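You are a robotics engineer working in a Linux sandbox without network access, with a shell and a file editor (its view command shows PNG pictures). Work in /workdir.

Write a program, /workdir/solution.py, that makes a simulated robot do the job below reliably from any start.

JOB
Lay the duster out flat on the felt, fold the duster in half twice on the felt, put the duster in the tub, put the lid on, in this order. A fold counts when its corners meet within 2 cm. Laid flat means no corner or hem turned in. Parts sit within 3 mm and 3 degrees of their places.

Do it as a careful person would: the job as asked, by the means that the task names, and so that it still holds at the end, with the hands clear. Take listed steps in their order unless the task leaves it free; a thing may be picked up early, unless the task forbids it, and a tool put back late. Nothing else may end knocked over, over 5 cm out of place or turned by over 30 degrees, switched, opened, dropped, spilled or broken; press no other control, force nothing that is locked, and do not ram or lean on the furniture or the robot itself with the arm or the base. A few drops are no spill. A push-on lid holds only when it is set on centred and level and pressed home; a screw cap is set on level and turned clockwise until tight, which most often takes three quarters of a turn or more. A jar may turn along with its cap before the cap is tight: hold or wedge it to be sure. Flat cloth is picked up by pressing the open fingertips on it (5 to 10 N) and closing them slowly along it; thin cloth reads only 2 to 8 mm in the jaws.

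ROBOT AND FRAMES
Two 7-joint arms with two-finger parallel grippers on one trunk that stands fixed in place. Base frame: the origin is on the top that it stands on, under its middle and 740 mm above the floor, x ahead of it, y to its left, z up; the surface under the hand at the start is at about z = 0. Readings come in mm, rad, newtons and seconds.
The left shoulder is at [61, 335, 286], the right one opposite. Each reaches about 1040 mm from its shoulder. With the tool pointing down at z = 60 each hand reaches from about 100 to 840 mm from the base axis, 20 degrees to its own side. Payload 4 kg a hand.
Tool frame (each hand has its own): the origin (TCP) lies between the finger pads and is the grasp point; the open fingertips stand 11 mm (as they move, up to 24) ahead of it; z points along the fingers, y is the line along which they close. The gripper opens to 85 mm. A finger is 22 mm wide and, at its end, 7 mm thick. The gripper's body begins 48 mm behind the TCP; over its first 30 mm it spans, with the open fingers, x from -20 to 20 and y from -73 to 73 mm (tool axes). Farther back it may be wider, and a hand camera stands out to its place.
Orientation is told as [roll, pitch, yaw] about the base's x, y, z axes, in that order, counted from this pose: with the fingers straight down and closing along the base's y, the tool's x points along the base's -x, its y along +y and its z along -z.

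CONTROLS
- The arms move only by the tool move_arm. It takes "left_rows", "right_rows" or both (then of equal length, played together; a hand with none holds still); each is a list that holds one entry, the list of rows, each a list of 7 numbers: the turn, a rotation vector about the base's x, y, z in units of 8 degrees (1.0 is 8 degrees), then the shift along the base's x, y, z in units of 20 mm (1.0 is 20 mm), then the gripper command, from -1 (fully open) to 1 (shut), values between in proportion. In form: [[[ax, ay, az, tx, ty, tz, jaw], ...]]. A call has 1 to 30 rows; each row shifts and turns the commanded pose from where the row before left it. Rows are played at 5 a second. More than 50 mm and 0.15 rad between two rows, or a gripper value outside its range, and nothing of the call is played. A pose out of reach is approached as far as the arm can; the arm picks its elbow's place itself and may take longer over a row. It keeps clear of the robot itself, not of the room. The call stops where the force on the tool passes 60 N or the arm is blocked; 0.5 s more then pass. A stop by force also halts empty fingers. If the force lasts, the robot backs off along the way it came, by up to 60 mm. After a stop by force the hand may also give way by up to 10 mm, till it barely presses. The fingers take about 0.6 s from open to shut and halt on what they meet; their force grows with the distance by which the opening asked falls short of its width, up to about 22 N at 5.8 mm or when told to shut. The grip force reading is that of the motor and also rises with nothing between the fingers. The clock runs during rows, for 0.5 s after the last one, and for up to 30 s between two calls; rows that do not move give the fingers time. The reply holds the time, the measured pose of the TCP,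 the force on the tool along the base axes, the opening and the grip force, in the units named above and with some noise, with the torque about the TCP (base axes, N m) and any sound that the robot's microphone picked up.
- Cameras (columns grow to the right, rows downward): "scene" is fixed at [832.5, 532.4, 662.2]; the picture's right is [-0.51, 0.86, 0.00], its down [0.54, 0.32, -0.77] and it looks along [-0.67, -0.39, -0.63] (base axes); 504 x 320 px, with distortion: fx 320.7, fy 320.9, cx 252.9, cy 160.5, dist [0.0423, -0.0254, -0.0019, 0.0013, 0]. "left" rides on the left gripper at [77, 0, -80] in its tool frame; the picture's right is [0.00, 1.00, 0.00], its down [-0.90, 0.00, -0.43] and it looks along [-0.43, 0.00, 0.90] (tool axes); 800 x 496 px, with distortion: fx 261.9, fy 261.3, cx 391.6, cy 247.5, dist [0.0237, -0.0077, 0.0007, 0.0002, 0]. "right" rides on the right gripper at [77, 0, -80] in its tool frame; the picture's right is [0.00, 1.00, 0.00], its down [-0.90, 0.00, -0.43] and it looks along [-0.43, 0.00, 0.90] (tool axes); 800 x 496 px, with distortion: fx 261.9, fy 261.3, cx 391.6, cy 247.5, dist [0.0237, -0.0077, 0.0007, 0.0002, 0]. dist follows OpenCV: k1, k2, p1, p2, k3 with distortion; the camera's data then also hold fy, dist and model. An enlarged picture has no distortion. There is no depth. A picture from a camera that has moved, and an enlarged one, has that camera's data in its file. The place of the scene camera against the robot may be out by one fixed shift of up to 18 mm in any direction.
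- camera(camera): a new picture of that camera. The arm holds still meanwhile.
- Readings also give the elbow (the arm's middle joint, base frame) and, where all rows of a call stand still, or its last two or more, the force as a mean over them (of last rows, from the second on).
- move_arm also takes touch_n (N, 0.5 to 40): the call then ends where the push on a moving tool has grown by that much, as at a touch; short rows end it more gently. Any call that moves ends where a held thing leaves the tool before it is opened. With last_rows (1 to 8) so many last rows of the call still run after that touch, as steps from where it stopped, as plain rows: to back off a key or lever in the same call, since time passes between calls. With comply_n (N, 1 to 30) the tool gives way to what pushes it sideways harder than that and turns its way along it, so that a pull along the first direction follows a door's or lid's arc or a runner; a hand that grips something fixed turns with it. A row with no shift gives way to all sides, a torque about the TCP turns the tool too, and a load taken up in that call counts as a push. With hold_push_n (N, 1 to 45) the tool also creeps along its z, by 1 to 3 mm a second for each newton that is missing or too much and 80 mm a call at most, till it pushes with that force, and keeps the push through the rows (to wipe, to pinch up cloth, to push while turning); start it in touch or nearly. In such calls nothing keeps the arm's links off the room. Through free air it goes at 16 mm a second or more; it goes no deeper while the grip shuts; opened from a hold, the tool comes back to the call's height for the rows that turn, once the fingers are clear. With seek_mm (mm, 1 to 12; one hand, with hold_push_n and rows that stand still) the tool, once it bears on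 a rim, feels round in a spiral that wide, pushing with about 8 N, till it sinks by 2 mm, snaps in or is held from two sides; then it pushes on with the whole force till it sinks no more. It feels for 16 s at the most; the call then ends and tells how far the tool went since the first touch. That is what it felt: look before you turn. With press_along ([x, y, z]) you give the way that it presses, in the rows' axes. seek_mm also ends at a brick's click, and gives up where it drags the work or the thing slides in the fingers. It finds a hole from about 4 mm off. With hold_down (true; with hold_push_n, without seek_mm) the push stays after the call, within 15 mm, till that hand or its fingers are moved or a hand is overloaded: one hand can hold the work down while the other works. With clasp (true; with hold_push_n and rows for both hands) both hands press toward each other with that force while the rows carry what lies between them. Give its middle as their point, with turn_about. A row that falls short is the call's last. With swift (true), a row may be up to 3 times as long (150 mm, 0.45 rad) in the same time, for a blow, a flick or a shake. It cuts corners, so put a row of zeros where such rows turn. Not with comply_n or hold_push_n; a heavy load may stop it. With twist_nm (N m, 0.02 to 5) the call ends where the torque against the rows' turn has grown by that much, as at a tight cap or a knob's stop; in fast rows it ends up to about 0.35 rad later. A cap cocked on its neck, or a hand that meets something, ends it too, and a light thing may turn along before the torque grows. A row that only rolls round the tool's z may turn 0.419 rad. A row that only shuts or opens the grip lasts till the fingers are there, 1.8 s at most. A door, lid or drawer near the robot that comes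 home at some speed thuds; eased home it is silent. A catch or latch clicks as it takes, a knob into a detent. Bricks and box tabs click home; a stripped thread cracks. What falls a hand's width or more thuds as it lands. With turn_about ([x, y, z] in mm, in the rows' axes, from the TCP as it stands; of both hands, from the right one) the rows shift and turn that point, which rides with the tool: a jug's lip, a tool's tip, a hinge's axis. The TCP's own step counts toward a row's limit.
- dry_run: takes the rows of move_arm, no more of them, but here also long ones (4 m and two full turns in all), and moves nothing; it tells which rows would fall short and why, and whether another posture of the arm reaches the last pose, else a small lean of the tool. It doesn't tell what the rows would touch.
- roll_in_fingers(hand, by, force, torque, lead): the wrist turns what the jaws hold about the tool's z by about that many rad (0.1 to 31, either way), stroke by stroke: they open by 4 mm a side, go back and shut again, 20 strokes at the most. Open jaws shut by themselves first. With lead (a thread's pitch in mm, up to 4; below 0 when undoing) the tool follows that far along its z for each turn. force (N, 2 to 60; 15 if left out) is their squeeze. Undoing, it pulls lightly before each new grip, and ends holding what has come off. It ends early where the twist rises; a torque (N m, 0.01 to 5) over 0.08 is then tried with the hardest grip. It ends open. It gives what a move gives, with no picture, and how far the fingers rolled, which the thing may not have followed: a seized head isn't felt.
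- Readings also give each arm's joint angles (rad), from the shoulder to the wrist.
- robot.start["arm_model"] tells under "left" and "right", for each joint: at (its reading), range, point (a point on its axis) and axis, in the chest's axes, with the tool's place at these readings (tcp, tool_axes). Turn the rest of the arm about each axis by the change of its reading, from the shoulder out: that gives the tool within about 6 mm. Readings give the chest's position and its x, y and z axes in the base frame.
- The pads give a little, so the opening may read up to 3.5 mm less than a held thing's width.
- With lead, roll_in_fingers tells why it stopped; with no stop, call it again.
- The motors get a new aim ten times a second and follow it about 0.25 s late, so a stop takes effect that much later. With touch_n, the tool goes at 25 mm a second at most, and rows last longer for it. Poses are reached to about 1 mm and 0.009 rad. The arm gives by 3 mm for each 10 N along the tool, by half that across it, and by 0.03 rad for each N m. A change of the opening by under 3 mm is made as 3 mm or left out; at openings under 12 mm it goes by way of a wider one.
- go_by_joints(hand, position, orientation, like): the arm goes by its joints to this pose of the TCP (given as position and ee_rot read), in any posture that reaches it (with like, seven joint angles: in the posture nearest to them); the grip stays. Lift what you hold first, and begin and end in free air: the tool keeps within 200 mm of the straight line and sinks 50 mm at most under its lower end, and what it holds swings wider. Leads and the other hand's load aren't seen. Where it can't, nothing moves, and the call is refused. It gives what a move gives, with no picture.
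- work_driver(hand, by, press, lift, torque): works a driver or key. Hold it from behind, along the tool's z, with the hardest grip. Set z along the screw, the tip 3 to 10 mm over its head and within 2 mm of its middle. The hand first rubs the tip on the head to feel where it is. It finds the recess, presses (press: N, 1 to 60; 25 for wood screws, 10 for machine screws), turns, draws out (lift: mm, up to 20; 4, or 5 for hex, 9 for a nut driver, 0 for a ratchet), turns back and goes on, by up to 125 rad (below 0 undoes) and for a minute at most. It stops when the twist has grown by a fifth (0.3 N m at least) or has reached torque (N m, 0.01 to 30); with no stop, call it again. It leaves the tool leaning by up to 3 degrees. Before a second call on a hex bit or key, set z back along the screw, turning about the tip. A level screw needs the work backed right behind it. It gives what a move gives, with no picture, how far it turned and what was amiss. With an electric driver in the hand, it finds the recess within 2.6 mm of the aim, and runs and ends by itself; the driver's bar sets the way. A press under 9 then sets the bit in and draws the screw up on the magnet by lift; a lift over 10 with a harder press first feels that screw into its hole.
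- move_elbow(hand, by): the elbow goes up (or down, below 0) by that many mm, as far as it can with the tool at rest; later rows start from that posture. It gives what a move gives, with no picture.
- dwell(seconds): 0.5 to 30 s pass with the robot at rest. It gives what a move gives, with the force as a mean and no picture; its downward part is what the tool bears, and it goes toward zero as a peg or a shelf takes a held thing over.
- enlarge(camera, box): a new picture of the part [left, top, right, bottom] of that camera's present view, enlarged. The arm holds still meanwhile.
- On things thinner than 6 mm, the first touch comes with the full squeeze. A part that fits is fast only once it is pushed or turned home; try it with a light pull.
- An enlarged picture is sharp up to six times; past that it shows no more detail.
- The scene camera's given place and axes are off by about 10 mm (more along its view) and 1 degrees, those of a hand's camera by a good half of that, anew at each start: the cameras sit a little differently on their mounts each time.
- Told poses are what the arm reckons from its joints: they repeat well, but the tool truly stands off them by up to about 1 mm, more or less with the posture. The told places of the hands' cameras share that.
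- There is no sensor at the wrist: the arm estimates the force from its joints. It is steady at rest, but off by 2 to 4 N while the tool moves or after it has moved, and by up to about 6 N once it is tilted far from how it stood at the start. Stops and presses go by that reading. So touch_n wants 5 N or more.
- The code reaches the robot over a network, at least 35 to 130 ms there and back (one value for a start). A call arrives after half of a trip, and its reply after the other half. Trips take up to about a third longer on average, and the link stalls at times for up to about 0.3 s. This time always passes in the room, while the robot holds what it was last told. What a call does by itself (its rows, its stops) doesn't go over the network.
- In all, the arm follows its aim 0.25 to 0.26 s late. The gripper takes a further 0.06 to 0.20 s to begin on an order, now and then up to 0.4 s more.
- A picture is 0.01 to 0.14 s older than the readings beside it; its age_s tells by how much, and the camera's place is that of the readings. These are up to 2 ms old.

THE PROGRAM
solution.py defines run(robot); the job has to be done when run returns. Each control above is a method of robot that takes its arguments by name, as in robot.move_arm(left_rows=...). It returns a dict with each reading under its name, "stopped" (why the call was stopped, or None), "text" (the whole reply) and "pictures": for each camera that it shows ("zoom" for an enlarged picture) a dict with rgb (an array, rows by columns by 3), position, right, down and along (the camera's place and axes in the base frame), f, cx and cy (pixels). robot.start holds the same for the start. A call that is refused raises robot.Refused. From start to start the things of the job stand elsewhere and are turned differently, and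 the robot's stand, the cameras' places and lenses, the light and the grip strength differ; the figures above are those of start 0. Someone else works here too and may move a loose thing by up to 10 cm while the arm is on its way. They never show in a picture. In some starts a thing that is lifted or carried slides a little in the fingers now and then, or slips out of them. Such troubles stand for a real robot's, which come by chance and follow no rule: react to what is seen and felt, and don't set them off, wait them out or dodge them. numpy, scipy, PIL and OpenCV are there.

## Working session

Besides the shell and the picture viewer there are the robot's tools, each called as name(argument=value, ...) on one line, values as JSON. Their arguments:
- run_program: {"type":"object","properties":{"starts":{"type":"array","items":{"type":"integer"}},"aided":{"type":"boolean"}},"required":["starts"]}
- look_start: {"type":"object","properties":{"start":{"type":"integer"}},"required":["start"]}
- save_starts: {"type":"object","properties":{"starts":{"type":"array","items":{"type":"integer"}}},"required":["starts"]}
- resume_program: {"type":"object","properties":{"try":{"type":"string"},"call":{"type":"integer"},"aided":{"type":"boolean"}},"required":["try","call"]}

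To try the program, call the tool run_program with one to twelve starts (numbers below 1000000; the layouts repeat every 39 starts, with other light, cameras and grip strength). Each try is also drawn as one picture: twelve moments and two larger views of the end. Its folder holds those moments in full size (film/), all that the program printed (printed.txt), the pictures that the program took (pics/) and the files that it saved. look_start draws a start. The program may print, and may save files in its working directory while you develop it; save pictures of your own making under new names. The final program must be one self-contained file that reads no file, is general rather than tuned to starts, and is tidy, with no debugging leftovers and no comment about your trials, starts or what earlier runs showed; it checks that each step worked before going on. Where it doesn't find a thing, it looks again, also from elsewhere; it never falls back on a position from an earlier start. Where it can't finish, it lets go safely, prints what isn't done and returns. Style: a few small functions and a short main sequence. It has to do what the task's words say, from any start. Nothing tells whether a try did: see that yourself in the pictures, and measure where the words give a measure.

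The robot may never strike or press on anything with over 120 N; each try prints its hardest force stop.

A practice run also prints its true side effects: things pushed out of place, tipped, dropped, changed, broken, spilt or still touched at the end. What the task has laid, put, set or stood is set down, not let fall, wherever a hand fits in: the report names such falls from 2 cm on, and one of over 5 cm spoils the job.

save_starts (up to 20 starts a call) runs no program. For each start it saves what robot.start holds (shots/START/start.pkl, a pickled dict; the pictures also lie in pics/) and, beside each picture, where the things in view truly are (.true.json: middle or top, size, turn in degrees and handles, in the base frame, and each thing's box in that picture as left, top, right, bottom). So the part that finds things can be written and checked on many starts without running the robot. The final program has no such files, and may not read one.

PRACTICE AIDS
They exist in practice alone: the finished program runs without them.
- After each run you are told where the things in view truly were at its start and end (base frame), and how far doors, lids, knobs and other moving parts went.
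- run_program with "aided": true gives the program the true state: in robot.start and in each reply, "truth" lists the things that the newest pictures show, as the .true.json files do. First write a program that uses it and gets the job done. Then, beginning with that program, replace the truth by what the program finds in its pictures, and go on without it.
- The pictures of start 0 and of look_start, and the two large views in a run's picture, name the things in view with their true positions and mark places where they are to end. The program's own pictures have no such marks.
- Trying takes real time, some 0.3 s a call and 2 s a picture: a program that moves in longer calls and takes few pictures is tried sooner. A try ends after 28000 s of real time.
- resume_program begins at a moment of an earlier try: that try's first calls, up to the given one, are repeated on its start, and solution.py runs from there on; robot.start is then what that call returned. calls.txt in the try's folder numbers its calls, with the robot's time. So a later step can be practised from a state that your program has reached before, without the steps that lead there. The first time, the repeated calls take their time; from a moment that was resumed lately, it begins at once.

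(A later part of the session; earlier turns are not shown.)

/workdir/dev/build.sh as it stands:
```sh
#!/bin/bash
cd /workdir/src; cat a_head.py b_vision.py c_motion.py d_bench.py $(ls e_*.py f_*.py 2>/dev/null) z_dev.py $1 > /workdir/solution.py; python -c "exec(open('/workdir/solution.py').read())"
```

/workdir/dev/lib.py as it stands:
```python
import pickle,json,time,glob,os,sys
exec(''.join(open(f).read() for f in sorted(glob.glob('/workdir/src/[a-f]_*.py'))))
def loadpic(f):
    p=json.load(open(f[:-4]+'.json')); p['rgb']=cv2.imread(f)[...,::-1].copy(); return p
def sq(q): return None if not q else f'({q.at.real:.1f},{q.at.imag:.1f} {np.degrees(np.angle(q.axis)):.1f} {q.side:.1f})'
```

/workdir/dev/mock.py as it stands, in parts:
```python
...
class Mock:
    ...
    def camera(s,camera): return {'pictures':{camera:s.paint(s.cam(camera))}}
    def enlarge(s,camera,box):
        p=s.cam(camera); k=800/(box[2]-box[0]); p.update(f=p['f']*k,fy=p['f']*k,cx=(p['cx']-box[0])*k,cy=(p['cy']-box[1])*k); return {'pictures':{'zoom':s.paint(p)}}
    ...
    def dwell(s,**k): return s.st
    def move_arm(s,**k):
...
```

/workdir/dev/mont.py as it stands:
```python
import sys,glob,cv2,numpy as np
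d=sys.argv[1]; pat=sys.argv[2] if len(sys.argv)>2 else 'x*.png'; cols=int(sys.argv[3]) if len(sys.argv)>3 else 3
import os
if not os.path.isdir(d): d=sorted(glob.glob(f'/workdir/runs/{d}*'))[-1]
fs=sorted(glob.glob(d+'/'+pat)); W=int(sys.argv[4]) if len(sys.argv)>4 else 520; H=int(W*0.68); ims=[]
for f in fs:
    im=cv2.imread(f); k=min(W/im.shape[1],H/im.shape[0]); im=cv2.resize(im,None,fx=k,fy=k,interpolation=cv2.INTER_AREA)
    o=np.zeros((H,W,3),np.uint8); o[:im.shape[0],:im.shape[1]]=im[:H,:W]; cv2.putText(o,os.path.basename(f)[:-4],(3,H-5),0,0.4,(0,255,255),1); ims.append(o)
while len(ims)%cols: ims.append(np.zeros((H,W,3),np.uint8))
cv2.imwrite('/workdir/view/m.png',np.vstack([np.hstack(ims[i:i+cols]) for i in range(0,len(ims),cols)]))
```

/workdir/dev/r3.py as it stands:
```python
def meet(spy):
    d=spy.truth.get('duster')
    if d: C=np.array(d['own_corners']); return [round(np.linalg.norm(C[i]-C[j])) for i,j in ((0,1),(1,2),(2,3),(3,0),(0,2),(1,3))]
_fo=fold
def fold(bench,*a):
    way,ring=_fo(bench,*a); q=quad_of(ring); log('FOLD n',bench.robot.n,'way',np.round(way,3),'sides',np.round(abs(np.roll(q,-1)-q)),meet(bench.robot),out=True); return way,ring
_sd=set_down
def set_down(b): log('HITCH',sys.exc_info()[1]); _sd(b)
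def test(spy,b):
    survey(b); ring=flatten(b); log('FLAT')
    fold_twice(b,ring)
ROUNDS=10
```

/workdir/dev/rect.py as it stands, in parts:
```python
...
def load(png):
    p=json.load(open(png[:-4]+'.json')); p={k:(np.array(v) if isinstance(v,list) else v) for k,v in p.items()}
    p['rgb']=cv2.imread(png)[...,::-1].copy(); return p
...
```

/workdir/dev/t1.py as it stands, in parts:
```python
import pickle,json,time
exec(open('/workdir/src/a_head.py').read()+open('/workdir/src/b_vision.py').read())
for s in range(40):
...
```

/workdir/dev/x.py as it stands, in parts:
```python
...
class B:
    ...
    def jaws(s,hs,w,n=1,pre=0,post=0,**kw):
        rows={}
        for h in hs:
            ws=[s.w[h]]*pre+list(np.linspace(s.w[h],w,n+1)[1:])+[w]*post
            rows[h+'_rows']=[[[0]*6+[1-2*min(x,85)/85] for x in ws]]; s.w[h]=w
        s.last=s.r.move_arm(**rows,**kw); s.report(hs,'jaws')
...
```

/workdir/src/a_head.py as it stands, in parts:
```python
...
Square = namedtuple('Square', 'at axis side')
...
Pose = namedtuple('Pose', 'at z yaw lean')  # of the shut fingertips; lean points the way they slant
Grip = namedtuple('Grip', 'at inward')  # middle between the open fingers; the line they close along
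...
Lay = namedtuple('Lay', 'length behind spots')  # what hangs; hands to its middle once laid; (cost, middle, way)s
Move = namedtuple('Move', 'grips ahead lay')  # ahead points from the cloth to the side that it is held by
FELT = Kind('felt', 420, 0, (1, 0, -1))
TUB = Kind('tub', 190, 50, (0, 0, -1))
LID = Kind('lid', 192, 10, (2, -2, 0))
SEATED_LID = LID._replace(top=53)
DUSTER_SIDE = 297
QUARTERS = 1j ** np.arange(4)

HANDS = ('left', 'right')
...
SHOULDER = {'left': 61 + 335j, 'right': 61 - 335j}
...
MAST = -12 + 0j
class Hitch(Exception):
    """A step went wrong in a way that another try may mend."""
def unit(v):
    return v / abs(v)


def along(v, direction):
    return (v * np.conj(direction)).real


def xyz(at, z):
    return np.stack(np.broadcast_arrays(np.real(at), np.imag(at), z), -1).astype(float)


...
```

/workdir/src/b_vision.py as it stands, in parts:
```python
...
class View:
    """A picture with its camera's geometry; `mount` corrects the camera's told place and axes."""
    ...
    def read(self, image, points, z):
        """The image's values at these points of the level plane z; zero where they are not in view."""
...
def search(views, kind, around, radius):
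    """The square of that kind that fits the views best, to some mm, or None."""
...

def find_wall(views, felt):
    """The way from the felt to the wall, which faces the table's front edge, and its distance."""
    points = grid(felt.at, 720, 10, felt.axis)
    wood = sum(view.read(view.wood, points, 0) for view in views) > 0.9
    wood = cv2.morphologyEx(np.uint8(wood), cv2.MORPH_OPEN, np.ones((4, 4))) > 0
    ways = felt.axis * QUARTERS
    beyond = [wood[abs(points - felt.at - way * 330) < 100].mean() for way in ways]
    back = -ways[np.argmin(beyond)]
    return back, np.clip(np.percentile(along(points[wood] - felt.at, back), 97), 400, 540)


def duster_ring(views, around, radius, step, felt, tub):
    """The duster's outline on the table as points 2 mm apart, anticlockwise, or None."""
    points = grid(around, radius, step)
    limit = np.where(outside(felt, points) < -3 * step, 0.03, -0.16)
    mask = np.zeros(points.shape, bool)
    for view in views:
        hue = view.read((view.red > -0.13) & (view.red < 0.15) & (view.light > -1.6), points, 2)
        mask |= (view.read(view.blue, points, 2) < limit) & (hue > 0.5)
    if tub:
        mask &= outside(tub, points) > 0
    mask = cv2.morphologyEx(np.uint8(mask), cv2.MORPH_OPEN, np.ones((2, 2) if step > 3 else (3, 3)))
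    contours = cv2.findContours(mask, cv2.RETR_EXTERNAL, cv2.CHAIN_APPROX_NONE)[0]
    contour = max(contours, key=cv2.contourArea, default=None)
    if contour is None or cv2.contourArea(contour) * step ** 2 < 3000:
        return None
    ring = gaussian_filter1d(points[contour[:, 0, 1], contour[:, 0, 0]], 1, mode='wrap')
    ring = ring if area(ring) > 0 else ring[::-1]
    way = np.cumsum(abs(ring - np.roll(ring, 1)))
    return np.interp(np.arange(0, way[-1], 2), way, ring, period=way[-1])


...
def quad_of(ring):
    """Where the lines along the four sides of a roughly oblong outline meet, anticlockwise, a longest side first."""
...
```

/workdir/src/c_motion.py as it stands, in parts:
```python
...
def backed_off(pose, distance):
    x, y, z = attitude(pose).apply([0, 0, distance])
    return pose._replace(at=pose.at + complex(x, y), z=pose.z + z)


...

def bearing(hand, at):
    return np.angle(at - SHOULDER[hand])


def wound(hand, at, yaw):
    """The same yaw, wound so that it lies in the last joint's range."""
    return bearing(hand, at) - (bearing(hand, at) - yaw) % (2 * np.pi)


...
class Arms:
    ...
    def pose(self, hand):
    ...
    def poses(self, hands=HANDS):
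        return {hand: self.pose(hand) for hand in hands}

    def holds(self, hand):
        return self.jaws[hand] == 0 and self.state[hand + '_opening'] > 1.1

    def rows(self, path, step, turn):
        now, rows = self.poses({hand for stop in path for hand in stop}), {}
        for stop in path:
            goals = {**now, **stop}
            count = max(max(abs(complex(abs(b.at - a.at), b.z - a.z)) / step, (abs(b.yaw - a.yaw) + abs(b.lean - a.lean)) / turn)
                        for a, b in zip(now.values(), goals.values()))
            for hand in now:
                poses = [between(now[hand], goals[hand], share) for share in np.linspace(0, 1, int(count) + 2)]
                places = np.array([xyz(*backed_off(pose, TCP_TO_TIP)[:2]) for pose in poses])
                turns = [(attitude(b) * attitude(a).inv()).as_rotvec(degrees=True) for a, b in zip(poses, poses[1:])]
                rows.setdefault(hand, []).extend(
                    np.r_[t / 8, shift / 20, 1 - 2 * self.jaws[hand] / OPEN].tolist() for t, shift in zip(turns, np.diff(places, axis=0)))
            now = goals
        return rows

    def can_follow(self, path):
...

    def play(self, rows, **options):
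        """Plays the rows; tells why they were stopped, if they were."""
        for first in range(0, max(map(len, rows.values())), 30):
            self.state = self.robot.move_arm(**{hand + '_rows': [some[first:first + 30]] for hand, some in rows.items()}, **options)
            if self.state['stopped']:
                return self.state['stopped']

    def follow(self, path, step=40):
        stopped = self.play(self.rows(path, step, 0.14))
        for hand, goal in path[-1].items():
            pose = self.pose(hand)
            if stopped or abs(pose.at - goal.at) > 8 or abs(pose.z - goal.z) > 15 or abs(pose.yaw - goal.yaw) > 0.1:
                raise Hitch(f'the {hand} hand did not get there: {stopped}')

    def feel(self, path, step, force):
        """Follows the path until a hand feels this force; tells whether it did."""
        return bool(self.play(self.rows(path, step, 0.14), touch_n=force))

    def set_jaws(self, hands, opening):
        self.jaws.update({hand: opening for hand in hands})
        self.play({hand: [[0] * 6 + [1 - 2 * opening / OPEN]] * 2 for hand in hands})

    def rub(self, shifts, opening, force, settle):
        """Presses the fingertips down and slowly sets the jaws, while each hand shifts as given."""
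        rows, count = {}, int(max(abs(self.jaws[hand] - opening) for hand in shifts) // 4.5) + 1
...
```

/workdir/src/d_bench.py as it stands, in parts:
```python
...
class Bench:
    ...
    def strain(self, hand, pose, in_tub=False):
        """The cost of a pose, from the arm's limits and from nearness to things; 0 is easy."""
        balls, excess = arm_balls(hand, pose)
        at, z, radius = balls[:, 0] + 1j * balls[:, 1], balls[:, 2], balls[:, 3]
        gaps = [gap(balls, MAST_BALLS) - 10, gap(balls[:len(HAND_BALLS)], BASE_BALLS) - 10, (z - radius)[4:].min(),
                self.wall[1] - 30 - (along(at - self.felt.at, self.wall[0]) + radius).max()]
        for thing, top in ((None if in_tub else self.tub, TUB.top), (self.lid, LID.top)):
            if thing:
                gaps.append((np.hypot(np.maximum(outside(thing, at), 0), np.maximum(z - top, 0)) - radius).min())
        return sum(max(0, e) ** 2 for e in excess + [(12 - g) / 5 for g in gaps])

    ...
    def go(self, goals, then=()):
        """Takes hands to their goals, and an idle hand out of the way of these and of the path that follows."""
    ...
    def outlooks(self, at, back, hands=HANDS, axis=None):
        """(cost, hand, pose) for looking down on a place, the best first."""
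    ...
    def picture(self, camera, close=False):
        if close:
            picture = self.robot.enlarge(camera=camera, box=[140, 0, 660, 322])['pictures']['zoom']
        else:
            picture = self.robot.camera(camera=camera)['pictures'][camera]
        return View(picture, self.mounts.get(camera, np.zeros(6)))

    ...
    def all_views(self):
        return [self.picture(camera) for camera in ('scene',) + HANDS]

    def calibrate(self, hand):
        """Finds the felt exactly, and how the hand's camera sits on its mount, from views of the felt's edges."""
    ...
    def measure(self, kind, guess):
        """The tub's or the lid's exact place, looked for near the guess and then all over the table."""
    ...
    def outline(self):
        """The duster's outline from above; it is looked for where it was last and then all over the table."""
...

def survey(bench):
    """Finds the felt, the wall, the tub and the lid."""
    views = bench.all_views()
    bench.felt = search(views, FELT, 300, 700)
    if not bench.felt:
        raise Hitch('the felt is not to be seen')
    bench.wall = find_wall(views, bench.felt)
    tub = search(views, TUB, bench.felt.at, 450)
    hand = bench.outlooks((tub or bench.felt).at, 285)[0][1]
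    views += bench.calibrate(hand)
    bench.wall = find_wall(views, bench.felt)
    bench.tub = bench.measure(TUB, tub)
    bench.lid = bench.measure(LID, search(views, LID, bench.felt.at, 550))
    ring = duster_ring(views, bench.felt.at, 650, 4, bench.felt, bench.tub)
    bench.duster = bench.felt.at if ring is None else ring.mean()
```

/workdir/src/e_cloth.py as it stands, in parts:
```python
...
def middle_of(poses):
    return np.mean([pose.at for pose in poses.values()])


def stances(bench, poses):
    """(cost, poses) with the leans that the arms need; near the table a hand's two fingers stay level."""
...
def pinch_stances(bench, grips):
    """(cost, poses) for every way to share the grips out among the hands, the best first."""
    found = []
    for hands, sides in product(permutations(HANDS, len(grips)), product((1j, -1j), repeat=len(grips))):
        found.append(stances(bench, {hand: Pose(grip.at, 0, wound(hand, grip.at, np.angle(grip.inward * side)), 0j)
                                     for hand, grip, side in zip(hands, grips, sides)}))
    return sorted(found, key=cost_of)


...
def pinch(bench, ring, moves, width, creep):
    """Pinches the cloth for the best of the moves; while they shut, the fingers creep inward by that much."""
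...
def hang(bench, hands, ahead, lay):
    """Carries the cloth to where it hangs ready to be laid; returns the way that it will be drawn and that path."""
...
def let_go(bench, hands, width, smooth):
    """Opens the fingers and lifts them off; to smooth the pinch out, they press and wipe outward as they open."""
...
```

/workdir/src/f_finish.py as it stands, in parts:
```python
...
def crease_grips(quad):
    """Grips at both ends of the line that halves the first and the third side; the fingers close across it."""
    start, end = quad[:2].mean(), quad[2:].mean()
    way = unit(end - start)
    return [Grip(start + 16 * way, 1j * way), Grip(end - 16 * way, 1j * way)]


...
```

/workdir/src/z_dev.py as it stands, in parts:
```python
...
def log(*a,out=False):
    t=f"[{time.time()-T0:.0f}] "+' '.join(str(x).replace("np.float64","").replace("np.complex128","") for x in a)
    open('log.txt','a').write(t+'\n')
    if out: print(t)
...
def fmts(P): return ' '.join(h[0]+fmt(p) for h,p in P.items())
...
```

View /workdir/view/m.png

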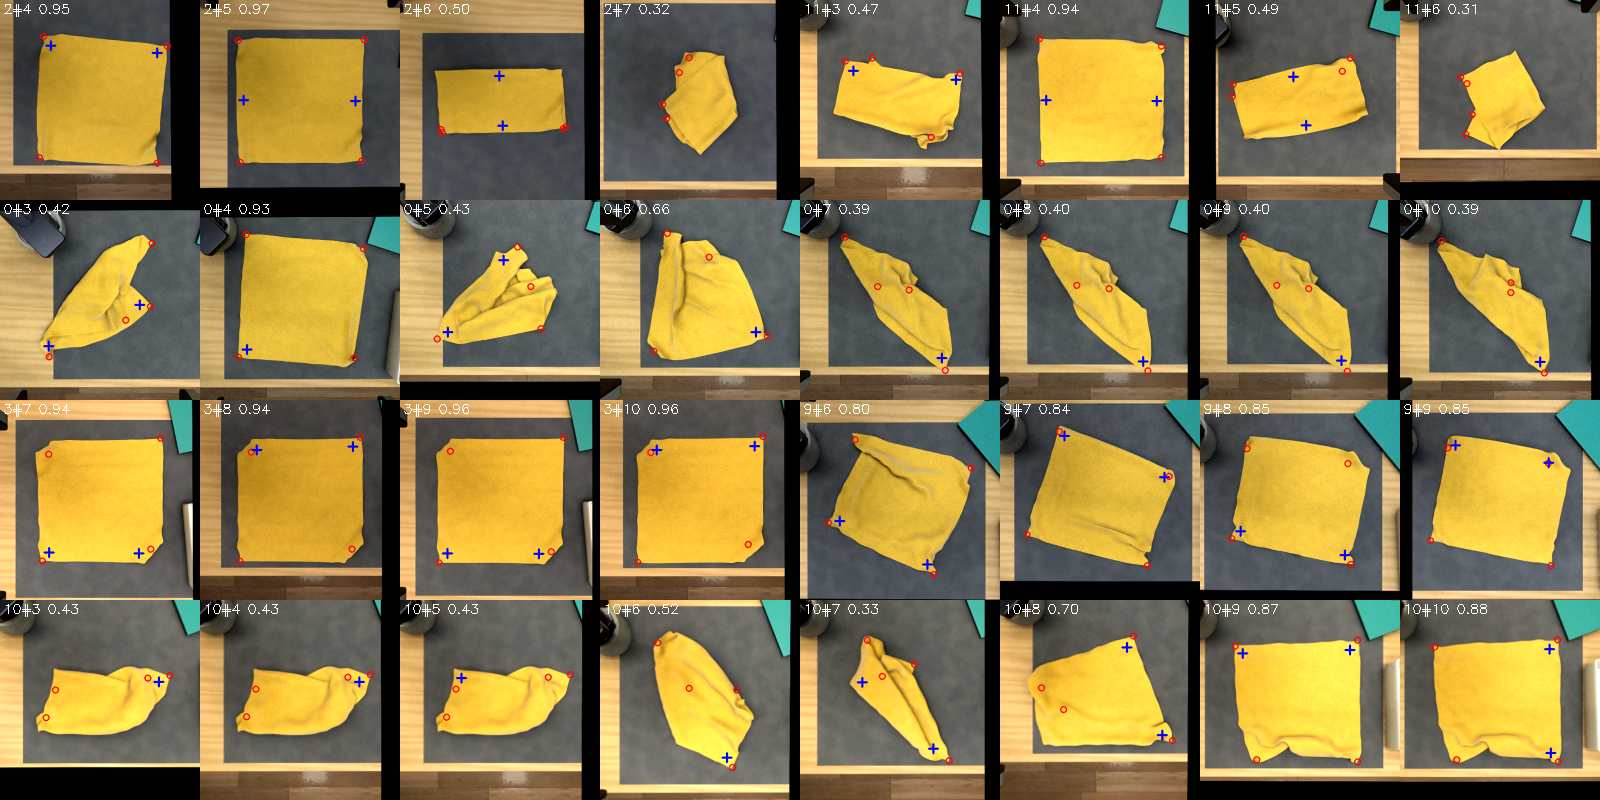

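```bash
cd /workdir; sed -n '/#3 /,/#4 /p' runs/025_start10/log.txt | cut -c1-200; sed -n '/#6 /,$p' runs/025_start2/log.txt | cut -c1-200;  sed -n '/#4 /,$p' runs/025_start11/log.txt | cut -c1-200; sed -n '/#4 /,/#5/p' runs/025_start0/log.txt | cut -c1-200; ls runs/025_start10/film; sed -n 50,53p runs/025_start10/calls.txt
```

```text
[249] #3 n49 t97 area 0.426 open 0.44 6
[250]   move doubt 5.5 r(353,126,0 y-198 l0) -> r(238,207,2 y-166 l0) 0.7s
[257] 51 STOP row 26 (left hand): the force on the tool passed its limit at 64 N (the readings are from
[264] 57 STOP row 5 (left hand): the force on the tool passed its limit at 65 N (the readings are from 
[264] HITCH the right hand did not get there: stopped in row 5 (left hand): the force on the tool passed its limit at 65 N (the readings are from after the stop); the commanded pose is now the measure
[273] #4 n62 t119 area 0.427 open 0.44 [(92, 2), (95, 2), (151, 0), (94, -1)]
[491] #6 n107 t226 area 0.498 open 0.5 [(94, 6), (94, 4), (102, -1), (84, 1)]
[491] FOLD n 107 way (-0.712+0.703j) sides [298. 148. 296. 151.] [7, 294, 7, 284, 290, 287]
[492]   move doubt 0.0 r(465,255,0 y-221 l15) l(376,333,0 y-41 l8) -> r(571,196,2 y-270 l21) l(570,313,2 y-90 l15) 0.5s
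[539]   pinched n 115 [('l', 2.4, (2.9), 6.0), ('r', 10.8, (4.0), 6.4)]
[584] #7 n123 t268 area 0.322 open 0.33 6
[584] FOLD n 123 way (1+0.006j) sides [264. 206. 180. 116.] [132, 59, 112, 35, 84, 157]
[584] end t 268.5 calls 123 [(0.26), (0.5), (0.58), (0.95), (0.97), (0.5), (0.32)]
[347] #4 n77 t141 area 0.935 open 0.96 [(86, 3), (103, 3), (108, -2), (143, 0), (99, -1)]
[347] FLAT
[351]   move doubt 0.0 l(387,144,0 y-315 l0) r(202,-39,0 y-135 l0) -> l(374,122,2 y-300 l0) r(244,-103,2 y-120 l0) 0.4s
[396]   pinched n 84 [('l', 10.0, (1.2), 5.4), ('r', 3.0, (1.7), 5.7)]
[433] #5 n92 t184 area 0.491 open 0.5 [(100, 2), (114, -2), (81, 10), (114, -3)]
[433] FOLD n 92 way (0.865-0.501j) sides [297. 156. 295. 144.] [37, 266, 29, 283, 292, 258]
[434]   move doubt 0.0 l(322,0,0 y-210 l14) r(221,60,0 y-30 l14) -> l(382,35,2 y-195 l14) r(268,65,2 y-15 l14) 0.7s
[483]   pinched n 100 [('l', 4.1, (3.6), 4.6), ('r', 2.2, (3.5), 6.4)]
[533] #6 n109 t229 area 0.311 open 0.32 [(90, 1), (115, 0), (114, -2), (99, -2), (98, 0)]
[533] FOLD n 109 way (0.26+0.966j) sides [237. 231. 152. 115.] [74, 49, 135, 21, 119, 92]
[533] end t 229.1 calls 109 [(0.23), (0.31), (0.47), (0.94), (0.49), (0.31)]
[328] #4 n76 t151 area 0.930 open 0.94 [(91, 4), (104, 4), (152, 0), (128, 1), (93, 1)]
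[329]   move doubt 5.9 l(249,-144,0 y-184 l0) -> l(217,-150,2 y-195 l0) 0.6s
[347]   pinched n 82 [('l', 2.4, (1.4), 5.6)]
[393] #5 n90 t187 area 0.428 open 0.44 7
00_0s.png
01_14s.png
02_43s.png
03_68s.png
04_89s.png
05_111s.png
06_140s.png
07_166s.png
08_203s.png
09_240s.png
10_300s.png
11_340s.png
50 98.2 s dry_run
51 104.5 s move_arm
52 104.6 s dry_run
53 106.2 s move_arm
```

```bash
cd /workdir; python - <<'E'
import cv2,glob,numpy as np
a=[cv2.imread(f) for f in sorted(glob.glob('runs/025_start10/film/0[56]*'))]+[cv2.imread(f) for f in sorted(glob.glob('runs/025_start2/film/*'))[-3:-2]]
print([x.shape for x in a]); print(sorted(glob.glob('runs/025_start2/film/*'))[-4:]); print(sorted(glob.glob('runs/025_start2/pics/*png'))[-6:])
b=[cv2.imread(f) for f in sorted(glob.glob('runs/025_start2/pics/*png'))[-3:]]
cv2.imwrite('view/m.png',np.vstack([np.hstack([cv2.resize(x,(500,320)) for x in r]) for r in (a,b)]))
E
```

```text
[(400, 640, 3), (400, 640, 3), (400, 640, 3)]
['runs/025_start2/film/08_172s.png', 'runs/025_start2/film/09_194s.png', 'runs/025_start2/film/10_235s.png', 'runs/025_start2/film/11_269s.png']
['runs/025_start2/pics/119_left.png', 'runs/025_start2/pics/120_right.png', 'runs/025_start2/pics/133_zoom.png', 'runs/025_start2/pics/138_right.png', 'runs/025_start2/pics/139_left.png', 'runs/025_start2/pics/152_zoom.png']
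```

View /workdir/view/m.png

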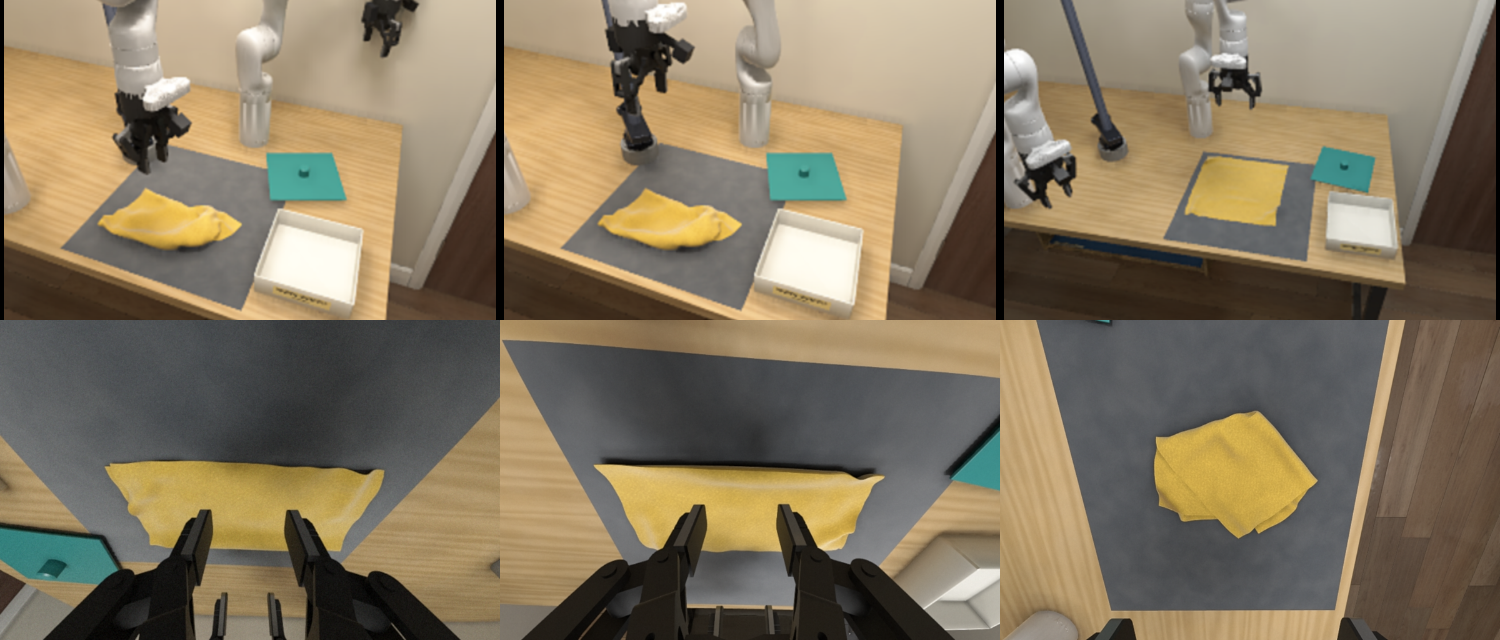

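```bash
cd /workdir; cat > dev/resume.py <<'E'
def restore(spy,b,tr,n):
    """bench as saved at an earlier look"""
    d=pickle.loads(SAVED)
    for k,v in d.items(): setattr(b,k,Square(*v) if k in('felt','tub','lid') else v)
    b.arms.state=spy.dwell(seconds=0.5)
    for h in HANDS: b.arms.jaws[h]=round(b.arms.state[h+'_opening']) if b.arms.state[h+'_opening']>12 else 0
E
cat > dev/res.sh <<'E'
#!/bin/bash
# res.sh TRY N file : build a program that resumes with the bench saved at call N
cd /workdir; python -c "print('SAVED=',open('runs/$1/bench$2.pkl','rb').read())" > /tmp/res_tail.py; cat dev/resume.py dev/common.py $3 >> /tmp/res_tail.py; dev/build.sh /tmp/res_tail.py
E
chmod +x dev/res.sh; sed -n '1,/^def set_down/p' dev/r3.py > dev/common.py
cat > dev/e1.py <<'E'
def test(spy,b):
    restore(spy,b,0,0); A=b.arms; v=lambda p:round(along(p-b.felt.at,b.wall[0]))
    log(b.wall,fmts(A.poses()),A.state['left_elbow'],A.state['left_joint angles'],'v hand',v(A.pose('left').at),'v elbow',v(complex(*A.state['left_elbow'][:2])),'strain',b.strain('left',A.pose('left')),out=True)
    p=b.picture('left'); p=b.picture('scene')
E
dev/res.sh 025_start10 49 dev/e1.py
```

```text
(no output)
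```

resume_program(try="025_start10", call=51, aided=true)

```text
start 10: the program ran to its end; ended at 106 s after 3 calls; force stops 1, the hardest at 64 N; side effects: none; picture: runs/026_start10/film.png
truly, at the start (base frame, mm): duster middle [8.0, -170.0, 15.0], its own corners [[107.0, -190.0, 1.0], [66.0, -264.0, 12.0], [-35.0, -103.0, 1.0], [46.0, -79.0, 1.0]], 27% lying open; felt top [262.0, 64.0, 0.0], turned 45.0 degrees; duster tub top [519.0, 230.0, 4.0], turned 44.0 degrees; tub middle [519.0, 230.0, 25.0], turned 44.0 degrees; tub lid middle [274.0, 375.0, 17.0], turned 66.0 degrees
truly, at the end (base frame, mm): duster middle [293.0, 0.0, 9.0], its own corners [[328.0, 114.0, 1.0], [223.0, -120.0, 5.0], [193.0, -58.0, 1.0], [361.0, 155.0, 1.0]], 44% lying open; felt top [262.0, 64.0, 0.0], turned 45.0 degrees; duster tub top [526.0, 236.0, 4.0], turned 47.0 degrees; tub middle [526.0, 236.0, 25.0], turned 47.0 degrees; tub lid middle [274.0, 375.0, 17.0], turned 66.0 degrees
[138] ((-0.7136590804188514-0.7004931954956588j), (540.0)) l(121,670,237 y-100 l5) r(348,29,144 y-202 l1) [135.1, 370.0, 698.0] [-0.389, 0.19, 1.103, 1.908, -0.105, 1.115, 0.126] v hand -325 v elbow -125 strain 0
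[140] end t 105.6 calls 3 []
```

```bash
cd /workdir; python - <<'E'
p='src/b_vision.py'; s=open(p).read()
a=s.index("def find_wall("); b=s.index("def duster_ring(")
s=s[:a]+s[b:]; open(p,'w').write(s)
p='src/a_head.py'; s=open(p).read()
s=s.replace("DUSTER_SIDE = 297\n","DUSTER_SIDE = 297\nFELT_TO_WALL = 540\n"); open(p,'w').write(s)
p='src/d_bench.py'; s=open(p).read()
s=s.replace("self.wall[1] - 30 - (along(at - self.felt.at, self.wall[0]) + radius).max()]","FELT_TO_WALL - 50 - (along(at - self.felt.at, self.wall) + radius).max()]")
s=s.replace("np.maximum(z - top, 0)) - radius).min())","np.maximum(z - top, 0)) - radius).min() - 14)")
a=s.index("def survey(")
s=s[:a]+'''def survey(bench):
    """Finds the felt, the wall, the tub, the lid and the duster."""
    views = bench.all_views()
    felt = bench.felt = search(views, FELT, 300, 700)
    if not felt:
        raise Hitch('the felt is not to be seen')
    tub, lid = search(views, TUB, felt.at, 450), search(views, LID, felt.at, 550)
    # The felt lies at the table's front edge, so nothing stands beyond that side; the wall is opposite.
    standing = np.array([MAST, *SHOULDER.values()] + [thing.at for thing in (tub, lid) if thing]) - felt.at
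    bench.wall = -min(felt.axis * QUARTERS, key=lambda way: along(standing, way).max())
    views += bench.calibrate(bench.outlooks((tub or felt).at, 285)[0][1])
    bench.tub = bench.measure(TUB, tub)
    bench.lid = bench.measure(LID, search(views, LID, felt.at, 550))
    ring = duster_ring(views, felt.at, 650, 4, bench.felt, bench.tub)
    bench.duster = felt.at if ring is None else ring.mean()
'''
open(p,'w').write(s)
E
cat > dev/t4.py <<'E'
exec(open('/workdir/dev/lib.py').read())
o=[]
for s in range(40):
    st=pickle.load(open(f'/workdir/shots/{s}/start.pkl','rb')); T={t['name']:t for t in json.load(open(f'/workdir/shots/{s}/pics/000_scene.true.json'))['things']}
    views=[View(p) for p in st['pictures'].values()]; felt=search(views,FELT,300,700); lid=search(views,LID,felt.at,550); tub=search(views,TUB,felt.at,450); ring=duster_ring(views,felt.at,650,4,felt,tub)
    standing=np.array([MAST,*SHOULDER.values()]+[t.at for t in (tub,lid) if t]+[ring.mean()])-felt.at
    c=sorted((along(standing,w).max(),np.degrees(np.angle(-w))) for w in felt.axis*QUARTERS); o.append((s,round((c[0][1]-T['felt']['yaw'])%360),round(c[1][0]-c[0][0])))
print([x for x in o if abs(x[1]-90)>8 or x[2]<150])
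E
python dev/t4.py
cat >> dev/common.py <<'E'
K=[0]
def snap(b,tag,at,size=330,z=20):
    p=b.robot.start.get('pictures',{}).get('scene') or SCENE.get('p') or SCENE.setdefault('p',b.robot.camera(camera='scene')['pictures']['scene'])
    d=xyz(at,z)-p['position']; r=d@p['along']; u=p['cx']+p['f']*(d@p['right'])/r; v=p['cy']+p['f']*(d@p['down'])/r; h=p['f']*size/r/2
    im=b.robot.enlarge(camera='scene',box=[int(max(0,u-h)),int(max(0,v-h*.66)),int(min(504,u+h)),int(min(320,v+h*.66))])['pictures']['zoom']['rgb']
    K[0]+=1; cv2.imwrite(f'x{K[0]:02d}_{tag}.png',np.asarray(im)[...,::-1])
SCENE={}
E
sed -i "s/    b.arms.state=spy.dwell/    if isinstance(b.wall,tuple): b.wall=b.wall[0]\n    b.arms.state=spy.dwell/" dev/resume.py
cat > dev/e2.py <<'E'
def probe(b,tag,at,inward,w,creep,force,lean=0j,h='right'):
    A=b.arms; P=[p[h] for c,p in pinch_stances(b,[Grip(at,inward)]) if h in p][0]._replace(lean=lean)
    A.jaws[h]=w; b.go({h:backed_off(P,60)}); A.follow([{h:backed_off(P,5)}],20)
    A.rub({h:inward*creep},0,force,4); o=A.state[h+'_opening']; Q=A.pose(h)
    A.follow([{h:Q._replace(z=50)}],15); snap(b,tag,at+22-28j,220); log(tag,o,A.state[h+'_opening'],round(Q.z,1),out=True)
    A.follow([{h:Q._replace(z=4)}],15); A.rub({h:-inward*creep},w,force,3); A.follow([{h:A.pose(h)._replace(z=70)}],25)
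def test(spy,b):
    restore(spy,b,0,0); ring=b.outline(); q=quad_of(ring); C=np.array([complex(*c[:2]) for c in spy.truth['duster']['own_corners']])
    if abs(q[:2].mean()-C.mean())>abs(q[2:].mean()-C.mean()): q=np.roll(q,2)
    m=q[:2].mean(); e=unit(q[1]-q[0]); n=1j*e
    probe(b,'vert6',m+18*n,e,50,0,6)
    probe(b,'vert14',m+18*n,e,50,0,14)
    probe(b,'scoop',m+80*e+15*n,n,38,17,6)
    probe(b,'vert3',m-80*e+18*n,e,50,0,3)
    probe(b,'lean14',m+18*n,e,50,0,14,0.26*n)
    probe(b,'scoopdeep',m+22*n,n,52,24,6)
    b.outline()
E
dev/res.sh 025_start2 107 dev/e2.py
```

```text
[(0, 89, 133), (1, 91, 140), (3, 89, 126), (4, 90, 77), (6, 91, 134), (7, 89, 78), (13, 89, 147), (14, 91, 115), (18, 91, 146), (19, 89, 102), (20, 89, 121), (21, 91, 114), (24, 89, 92), (25, 89, 129), (26, 91, 144), (28, 89, 148), (32, 91, 125), (33, 89, 134), (38, 105, 169), (39, 89, 123)]
```

resume_program(try="025_start2", call=107, aided=true)

```text
start 2: the program ran to its end; ended at 276 s after 23 calls; force stops 0; side effects: none; picture: runs/027_start2/film.png
truly, at the start (base frame, mm): duster middle [199.0, 77.0, 17.0], its own corners [[311.0, 62.0, 5.0], [261.0, -10.0, 6.0], [125.0, 131.0, 1.0], [252.0, 153.0, 4.0]], 29% lying open; felt top [474.0, 276.0, 0.0], turned 45.0 degrees; duster tub top [768.0, 477.0, 4.0], turned 46.0 degrees; tub middle [768.0, 477.0, 25.0], turned 46.0 degrees; tub lid middle [545.0, 630.0, 17.0], turned -54.0 degrees
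truly, at the end (base frame, mm): duster middle [437.0, 294.0, 4.0], its own corners [[418.0, 148.0, 1.0], [408.0, 146.0, 1.0], [579.0, 363.0, 3.0], [576.0, 340.0, 1.0]], 49% lying open; felt top [474.0, 276.0, 0.0], turned 45.0 degrees; duster tub top [768.0, 477.0, 4.0], turned 46.0 degrees; tub middle [768.0, 477.0, 25.0], turned 46.0 degrees; tub lid middle [545.0, 630.0, 17.0], turned -54.0 degrees
[322] vert6 10.8 10.8 2.1
[374] vert14 5.9 3.5 1.8
[387] EXC Hitch('the right hand did not get there: stopped in row 3 (right hand): the held thing left the tool; the commanded pose is now the measured one') [('test', 1034), ('probe', 1028), ('follow', 398)]
[387] end t 275.5 calls 23 [(0.5)]
```

```bash
cd /workdir; python dev/mont.py 027 'x*.png' 3 480
```

```text
(no output)
```

View /workdir/view/m.png

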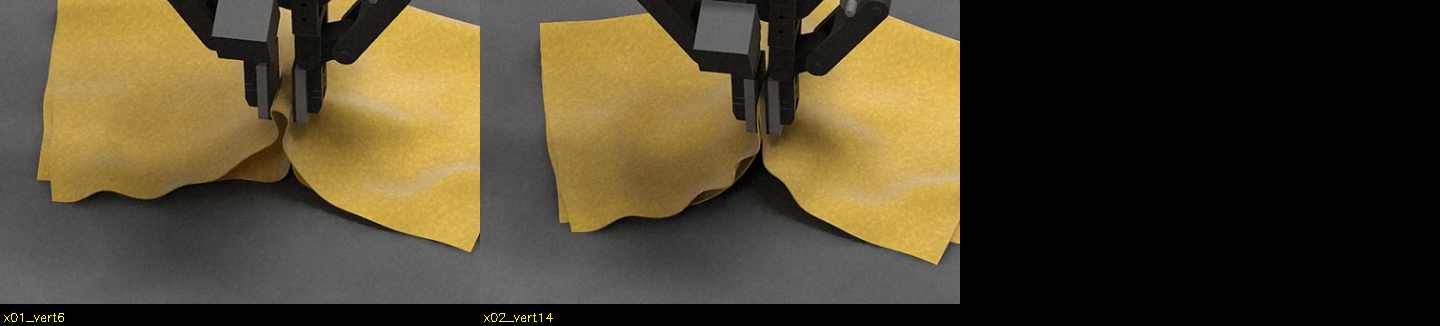

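```bash
cd /workdir; python - <<'E'
p='src/c_motion.py'; s=open(p).read()
a=s.index("    def play("); b=s.index("    def feel(")
s=s[:a]+'''    def play(self, rows, **options):
        """Plays the rows; tells why they were stopped, if they were."""
        for first in range(0, max(map(len, rows.values())), 30):
            self.state = self.robot.move_arm(**{hand + '_rows': [some[first:first + 30]] for hand, some in rows.items()}, **options)
            if self.state['stopped']:
                return self.state['stopped']

    def follow(self, path, step=40):
        """Follows the path to its end; cloth that only settles in the fingers does not end it."""
        holders = [hand for hand in HANDS if self.holds(hand)]
        stopped = self.play(self.rows(path, step, 0.14))
        if not all(map(self.holds, holders)):
            raise Hitch('the duster slipped out of the fingers')
        if stopped and holders and 'left the tool' in stopped:
            hand = holders[0]
            now, stops = self.pose(hand), [stop[hand] for stop in path if hand in stop]
            detours = [distance(a, now) + distance(now, b) - distance(a, b) for a, b in zip(stops, stops[1:])] + [10]
            return self.follow(path[(np.argmin(detours) + 1) % len(detours):], step)
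        for hand, goal in path[-1].items():
            pose = self.pose(hand)
            if stopped or abs(pose.at - goal.at) > 8 or abs(pose.z - goal.z) > 15 or abs(pose.yaw - goal.yaw) > 0.1:
                raise Hitch(f'the {hand} hand did not get there: {stopped}')

'''+s[b:]
s=s.replace("def bearing(","def distance(a, b):\n    return np.hypot(abs(b.at - a.at), b.z - a.z)\n\n\ndef bearing(")
s=s.replace("max(abs(complex(abs(b.at - a.at), b.z - a.z)) / step,","max(distance(a, b) / step,")
s=s.replace("and self.state[hand + '_opening'] > 1.1","and self.state[hand + '_opening'] > 0.7")
open(p,'w').write(s)
p='src/e_cloth.py'; s=open(p).read()
s=s.replace("""        found.append(stances(bench, {hand: Pose(grip.at, 0, wound(hand, grip.at, np.angle(grip.inward * side)), 0j)
                                     for hand, grip, side in zip(hands, grips, sides)}))
""","""        cost, poses = stances(bench, {hand: Pose(grip.at, 0, wound(hand, grip.at, np.angle(grip.inward * side)), 0j)
                                      for hand, grip, side in zip(hands, grips, sides)})
        # Leaning fingertips touch with their lower edge.
        found.append((cost, {hand: pose._replace(at=pose.at + 9 * pose.lean / max(abs(pose.lean), 0.2)) for hand, pose in poses.items()}))
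""")
open(p,'w').write(s)
p='src/f_finish.py'; s=open(p).read()
s=s.replace("start + 16 * way","start + 18 * way").replace("end - 16 * way","end - 18 * way")
open(p,'w').write(s)
E
grep -ah pinched runs/02[45]*/log.txt | grep -oE "'[lr]', [0-9.]+" | cut -d' ' -f2 | sort -n | uniq -c | head -8 | tr '\n' ' '
cat > dev/e3.py <<'E'
def test(spy,b):
    restore(spy,b,0,0); ring=b.outline(); A=b.arms; q=quad_of(ring); c=ring.mean()
    G=crease_grips(q); P=pinch_stances(b,G)[0][1]; log(fmts(P),out=True)
    A.jaws.update(left=50,right=50); b.go({h:backed_off(p,70) for h,p in P.items()})
    log([(l,A.can_follow([{h:p._replace(lean=unit(c-p.at)*l,z=20,at=c+unit(p.at-c)*54) for h,p in P.items()}])) for l in (0,0.05,0.1,0.15,0.2)],out=True)
    lay=Lay(147,75,[(0,c+G[0].inward*s*40,G[0].inward*s) for s in (1,-1) if along(G[0].inward*s,b.felt.axis)>0])
    move,hands=pinch(b,ring,[(0,Move(G,lay.spots[0][2],lay))],50,0); log(A.state['left_opening'],A.state['right_opening'],out=True); snap(b,'pinched',c+22-28j)
    way,path=hang(b,hands,move.ahead,lay); snap(b,'hang',middle_of(A.poses())+22-28j,400,110)
    A.follow(path,20); snap(b,'laid',b.duster+22-28j); let_go(b,hands,40,0); ring=b.outline(); snap(b,'free',b.duster+22-28j); log(meet(spy),out=True)
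E
dev/res.sh 025_start2 107 dev/e3.py
```

```text
      5 0.0       1 1.2       1 1.3       1 1.4       8 1.5      10 1.6       1 1.7       6 1.9 
```

resume_program(try="025_start2", call=107, aided=true)

```text
start 2: the program ran to its end; ended at 241 s after 12 calls; force stops 0; side effects: none; picture: runs/028_start2/film.png
truly, at the start (base frame, mm): duster middle [199.0, 77.0, 17.0], its own corners [[311.0, 62.0, 5.0], [261.0, -10.0, 6.0], [125.0, 131.0, 1.0], [252.0, 153.0, 4.0]], 29% lying open; felt top [474.0, 276.0, 0.0], turned 45.0 degrees; duster tub top [768.0, 477.0, 4.0], turned 46.0 degrees; tub middle [768.0, 477.0, 25.0], turned 46.0 degrees; tub lid middle [545.0, 630.0, 17.0], turned -54.0 degrees
truly, at the end (base frame, mm): duster middle [421.0, 294.0, 3.0], its own corners [[377.0, 144.0, 1.0], [370.0, 146.0, 1.0], [572.0, 359.0, 2.0], [570.0, 352.0, 1.0]], 50% lying open; felt top [474.0, 276.0, 0.0], turned 45.0 degrees; duster tub top [768.0, 477.0, 4.0], turned 46.0 degrees; tub middle [768.0, 477.0, 25.0], turned 46.0 degrees; tub lid middle [545.0, 630.0, 17.0], turned -54.0 degrees
[3] r(457,263,0 y-221 l15) l(383,327,0 y-41 l8)
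[10] [(0, True), (0.05, True), (0.1, True), (0.15, True), (0.2, True)]
[10] EXC Hitch('the duster lies out of reach') [('test', 1044), ('pinch', 995), ('pinch', 728), ('best_move', 988), ('best_move', 721)]
[10] end t 239.7 calls 12 [(0.5)]
```

```bash
cd /workdir; python dev/mont.py 028 'x*.png' 4 400
```

```text
Traceback (most recent call last):
  File "/workdir/dev/mont.py", line 10, in <module>
    cv2.imwrite('/workdir/view/m.png',np.vstack([np.hstack(ims[i:i+cols]) for i in range(0,len(ims),cols)]))
                                      ~~~~~~~~~^^^^^^^^^^^^^^^^^^^^^^^^^^^^^^^^^^^^^^^^^^^^^^^^^^^^^^^^^^^^
ValueError: need at least one array to concatenate
```

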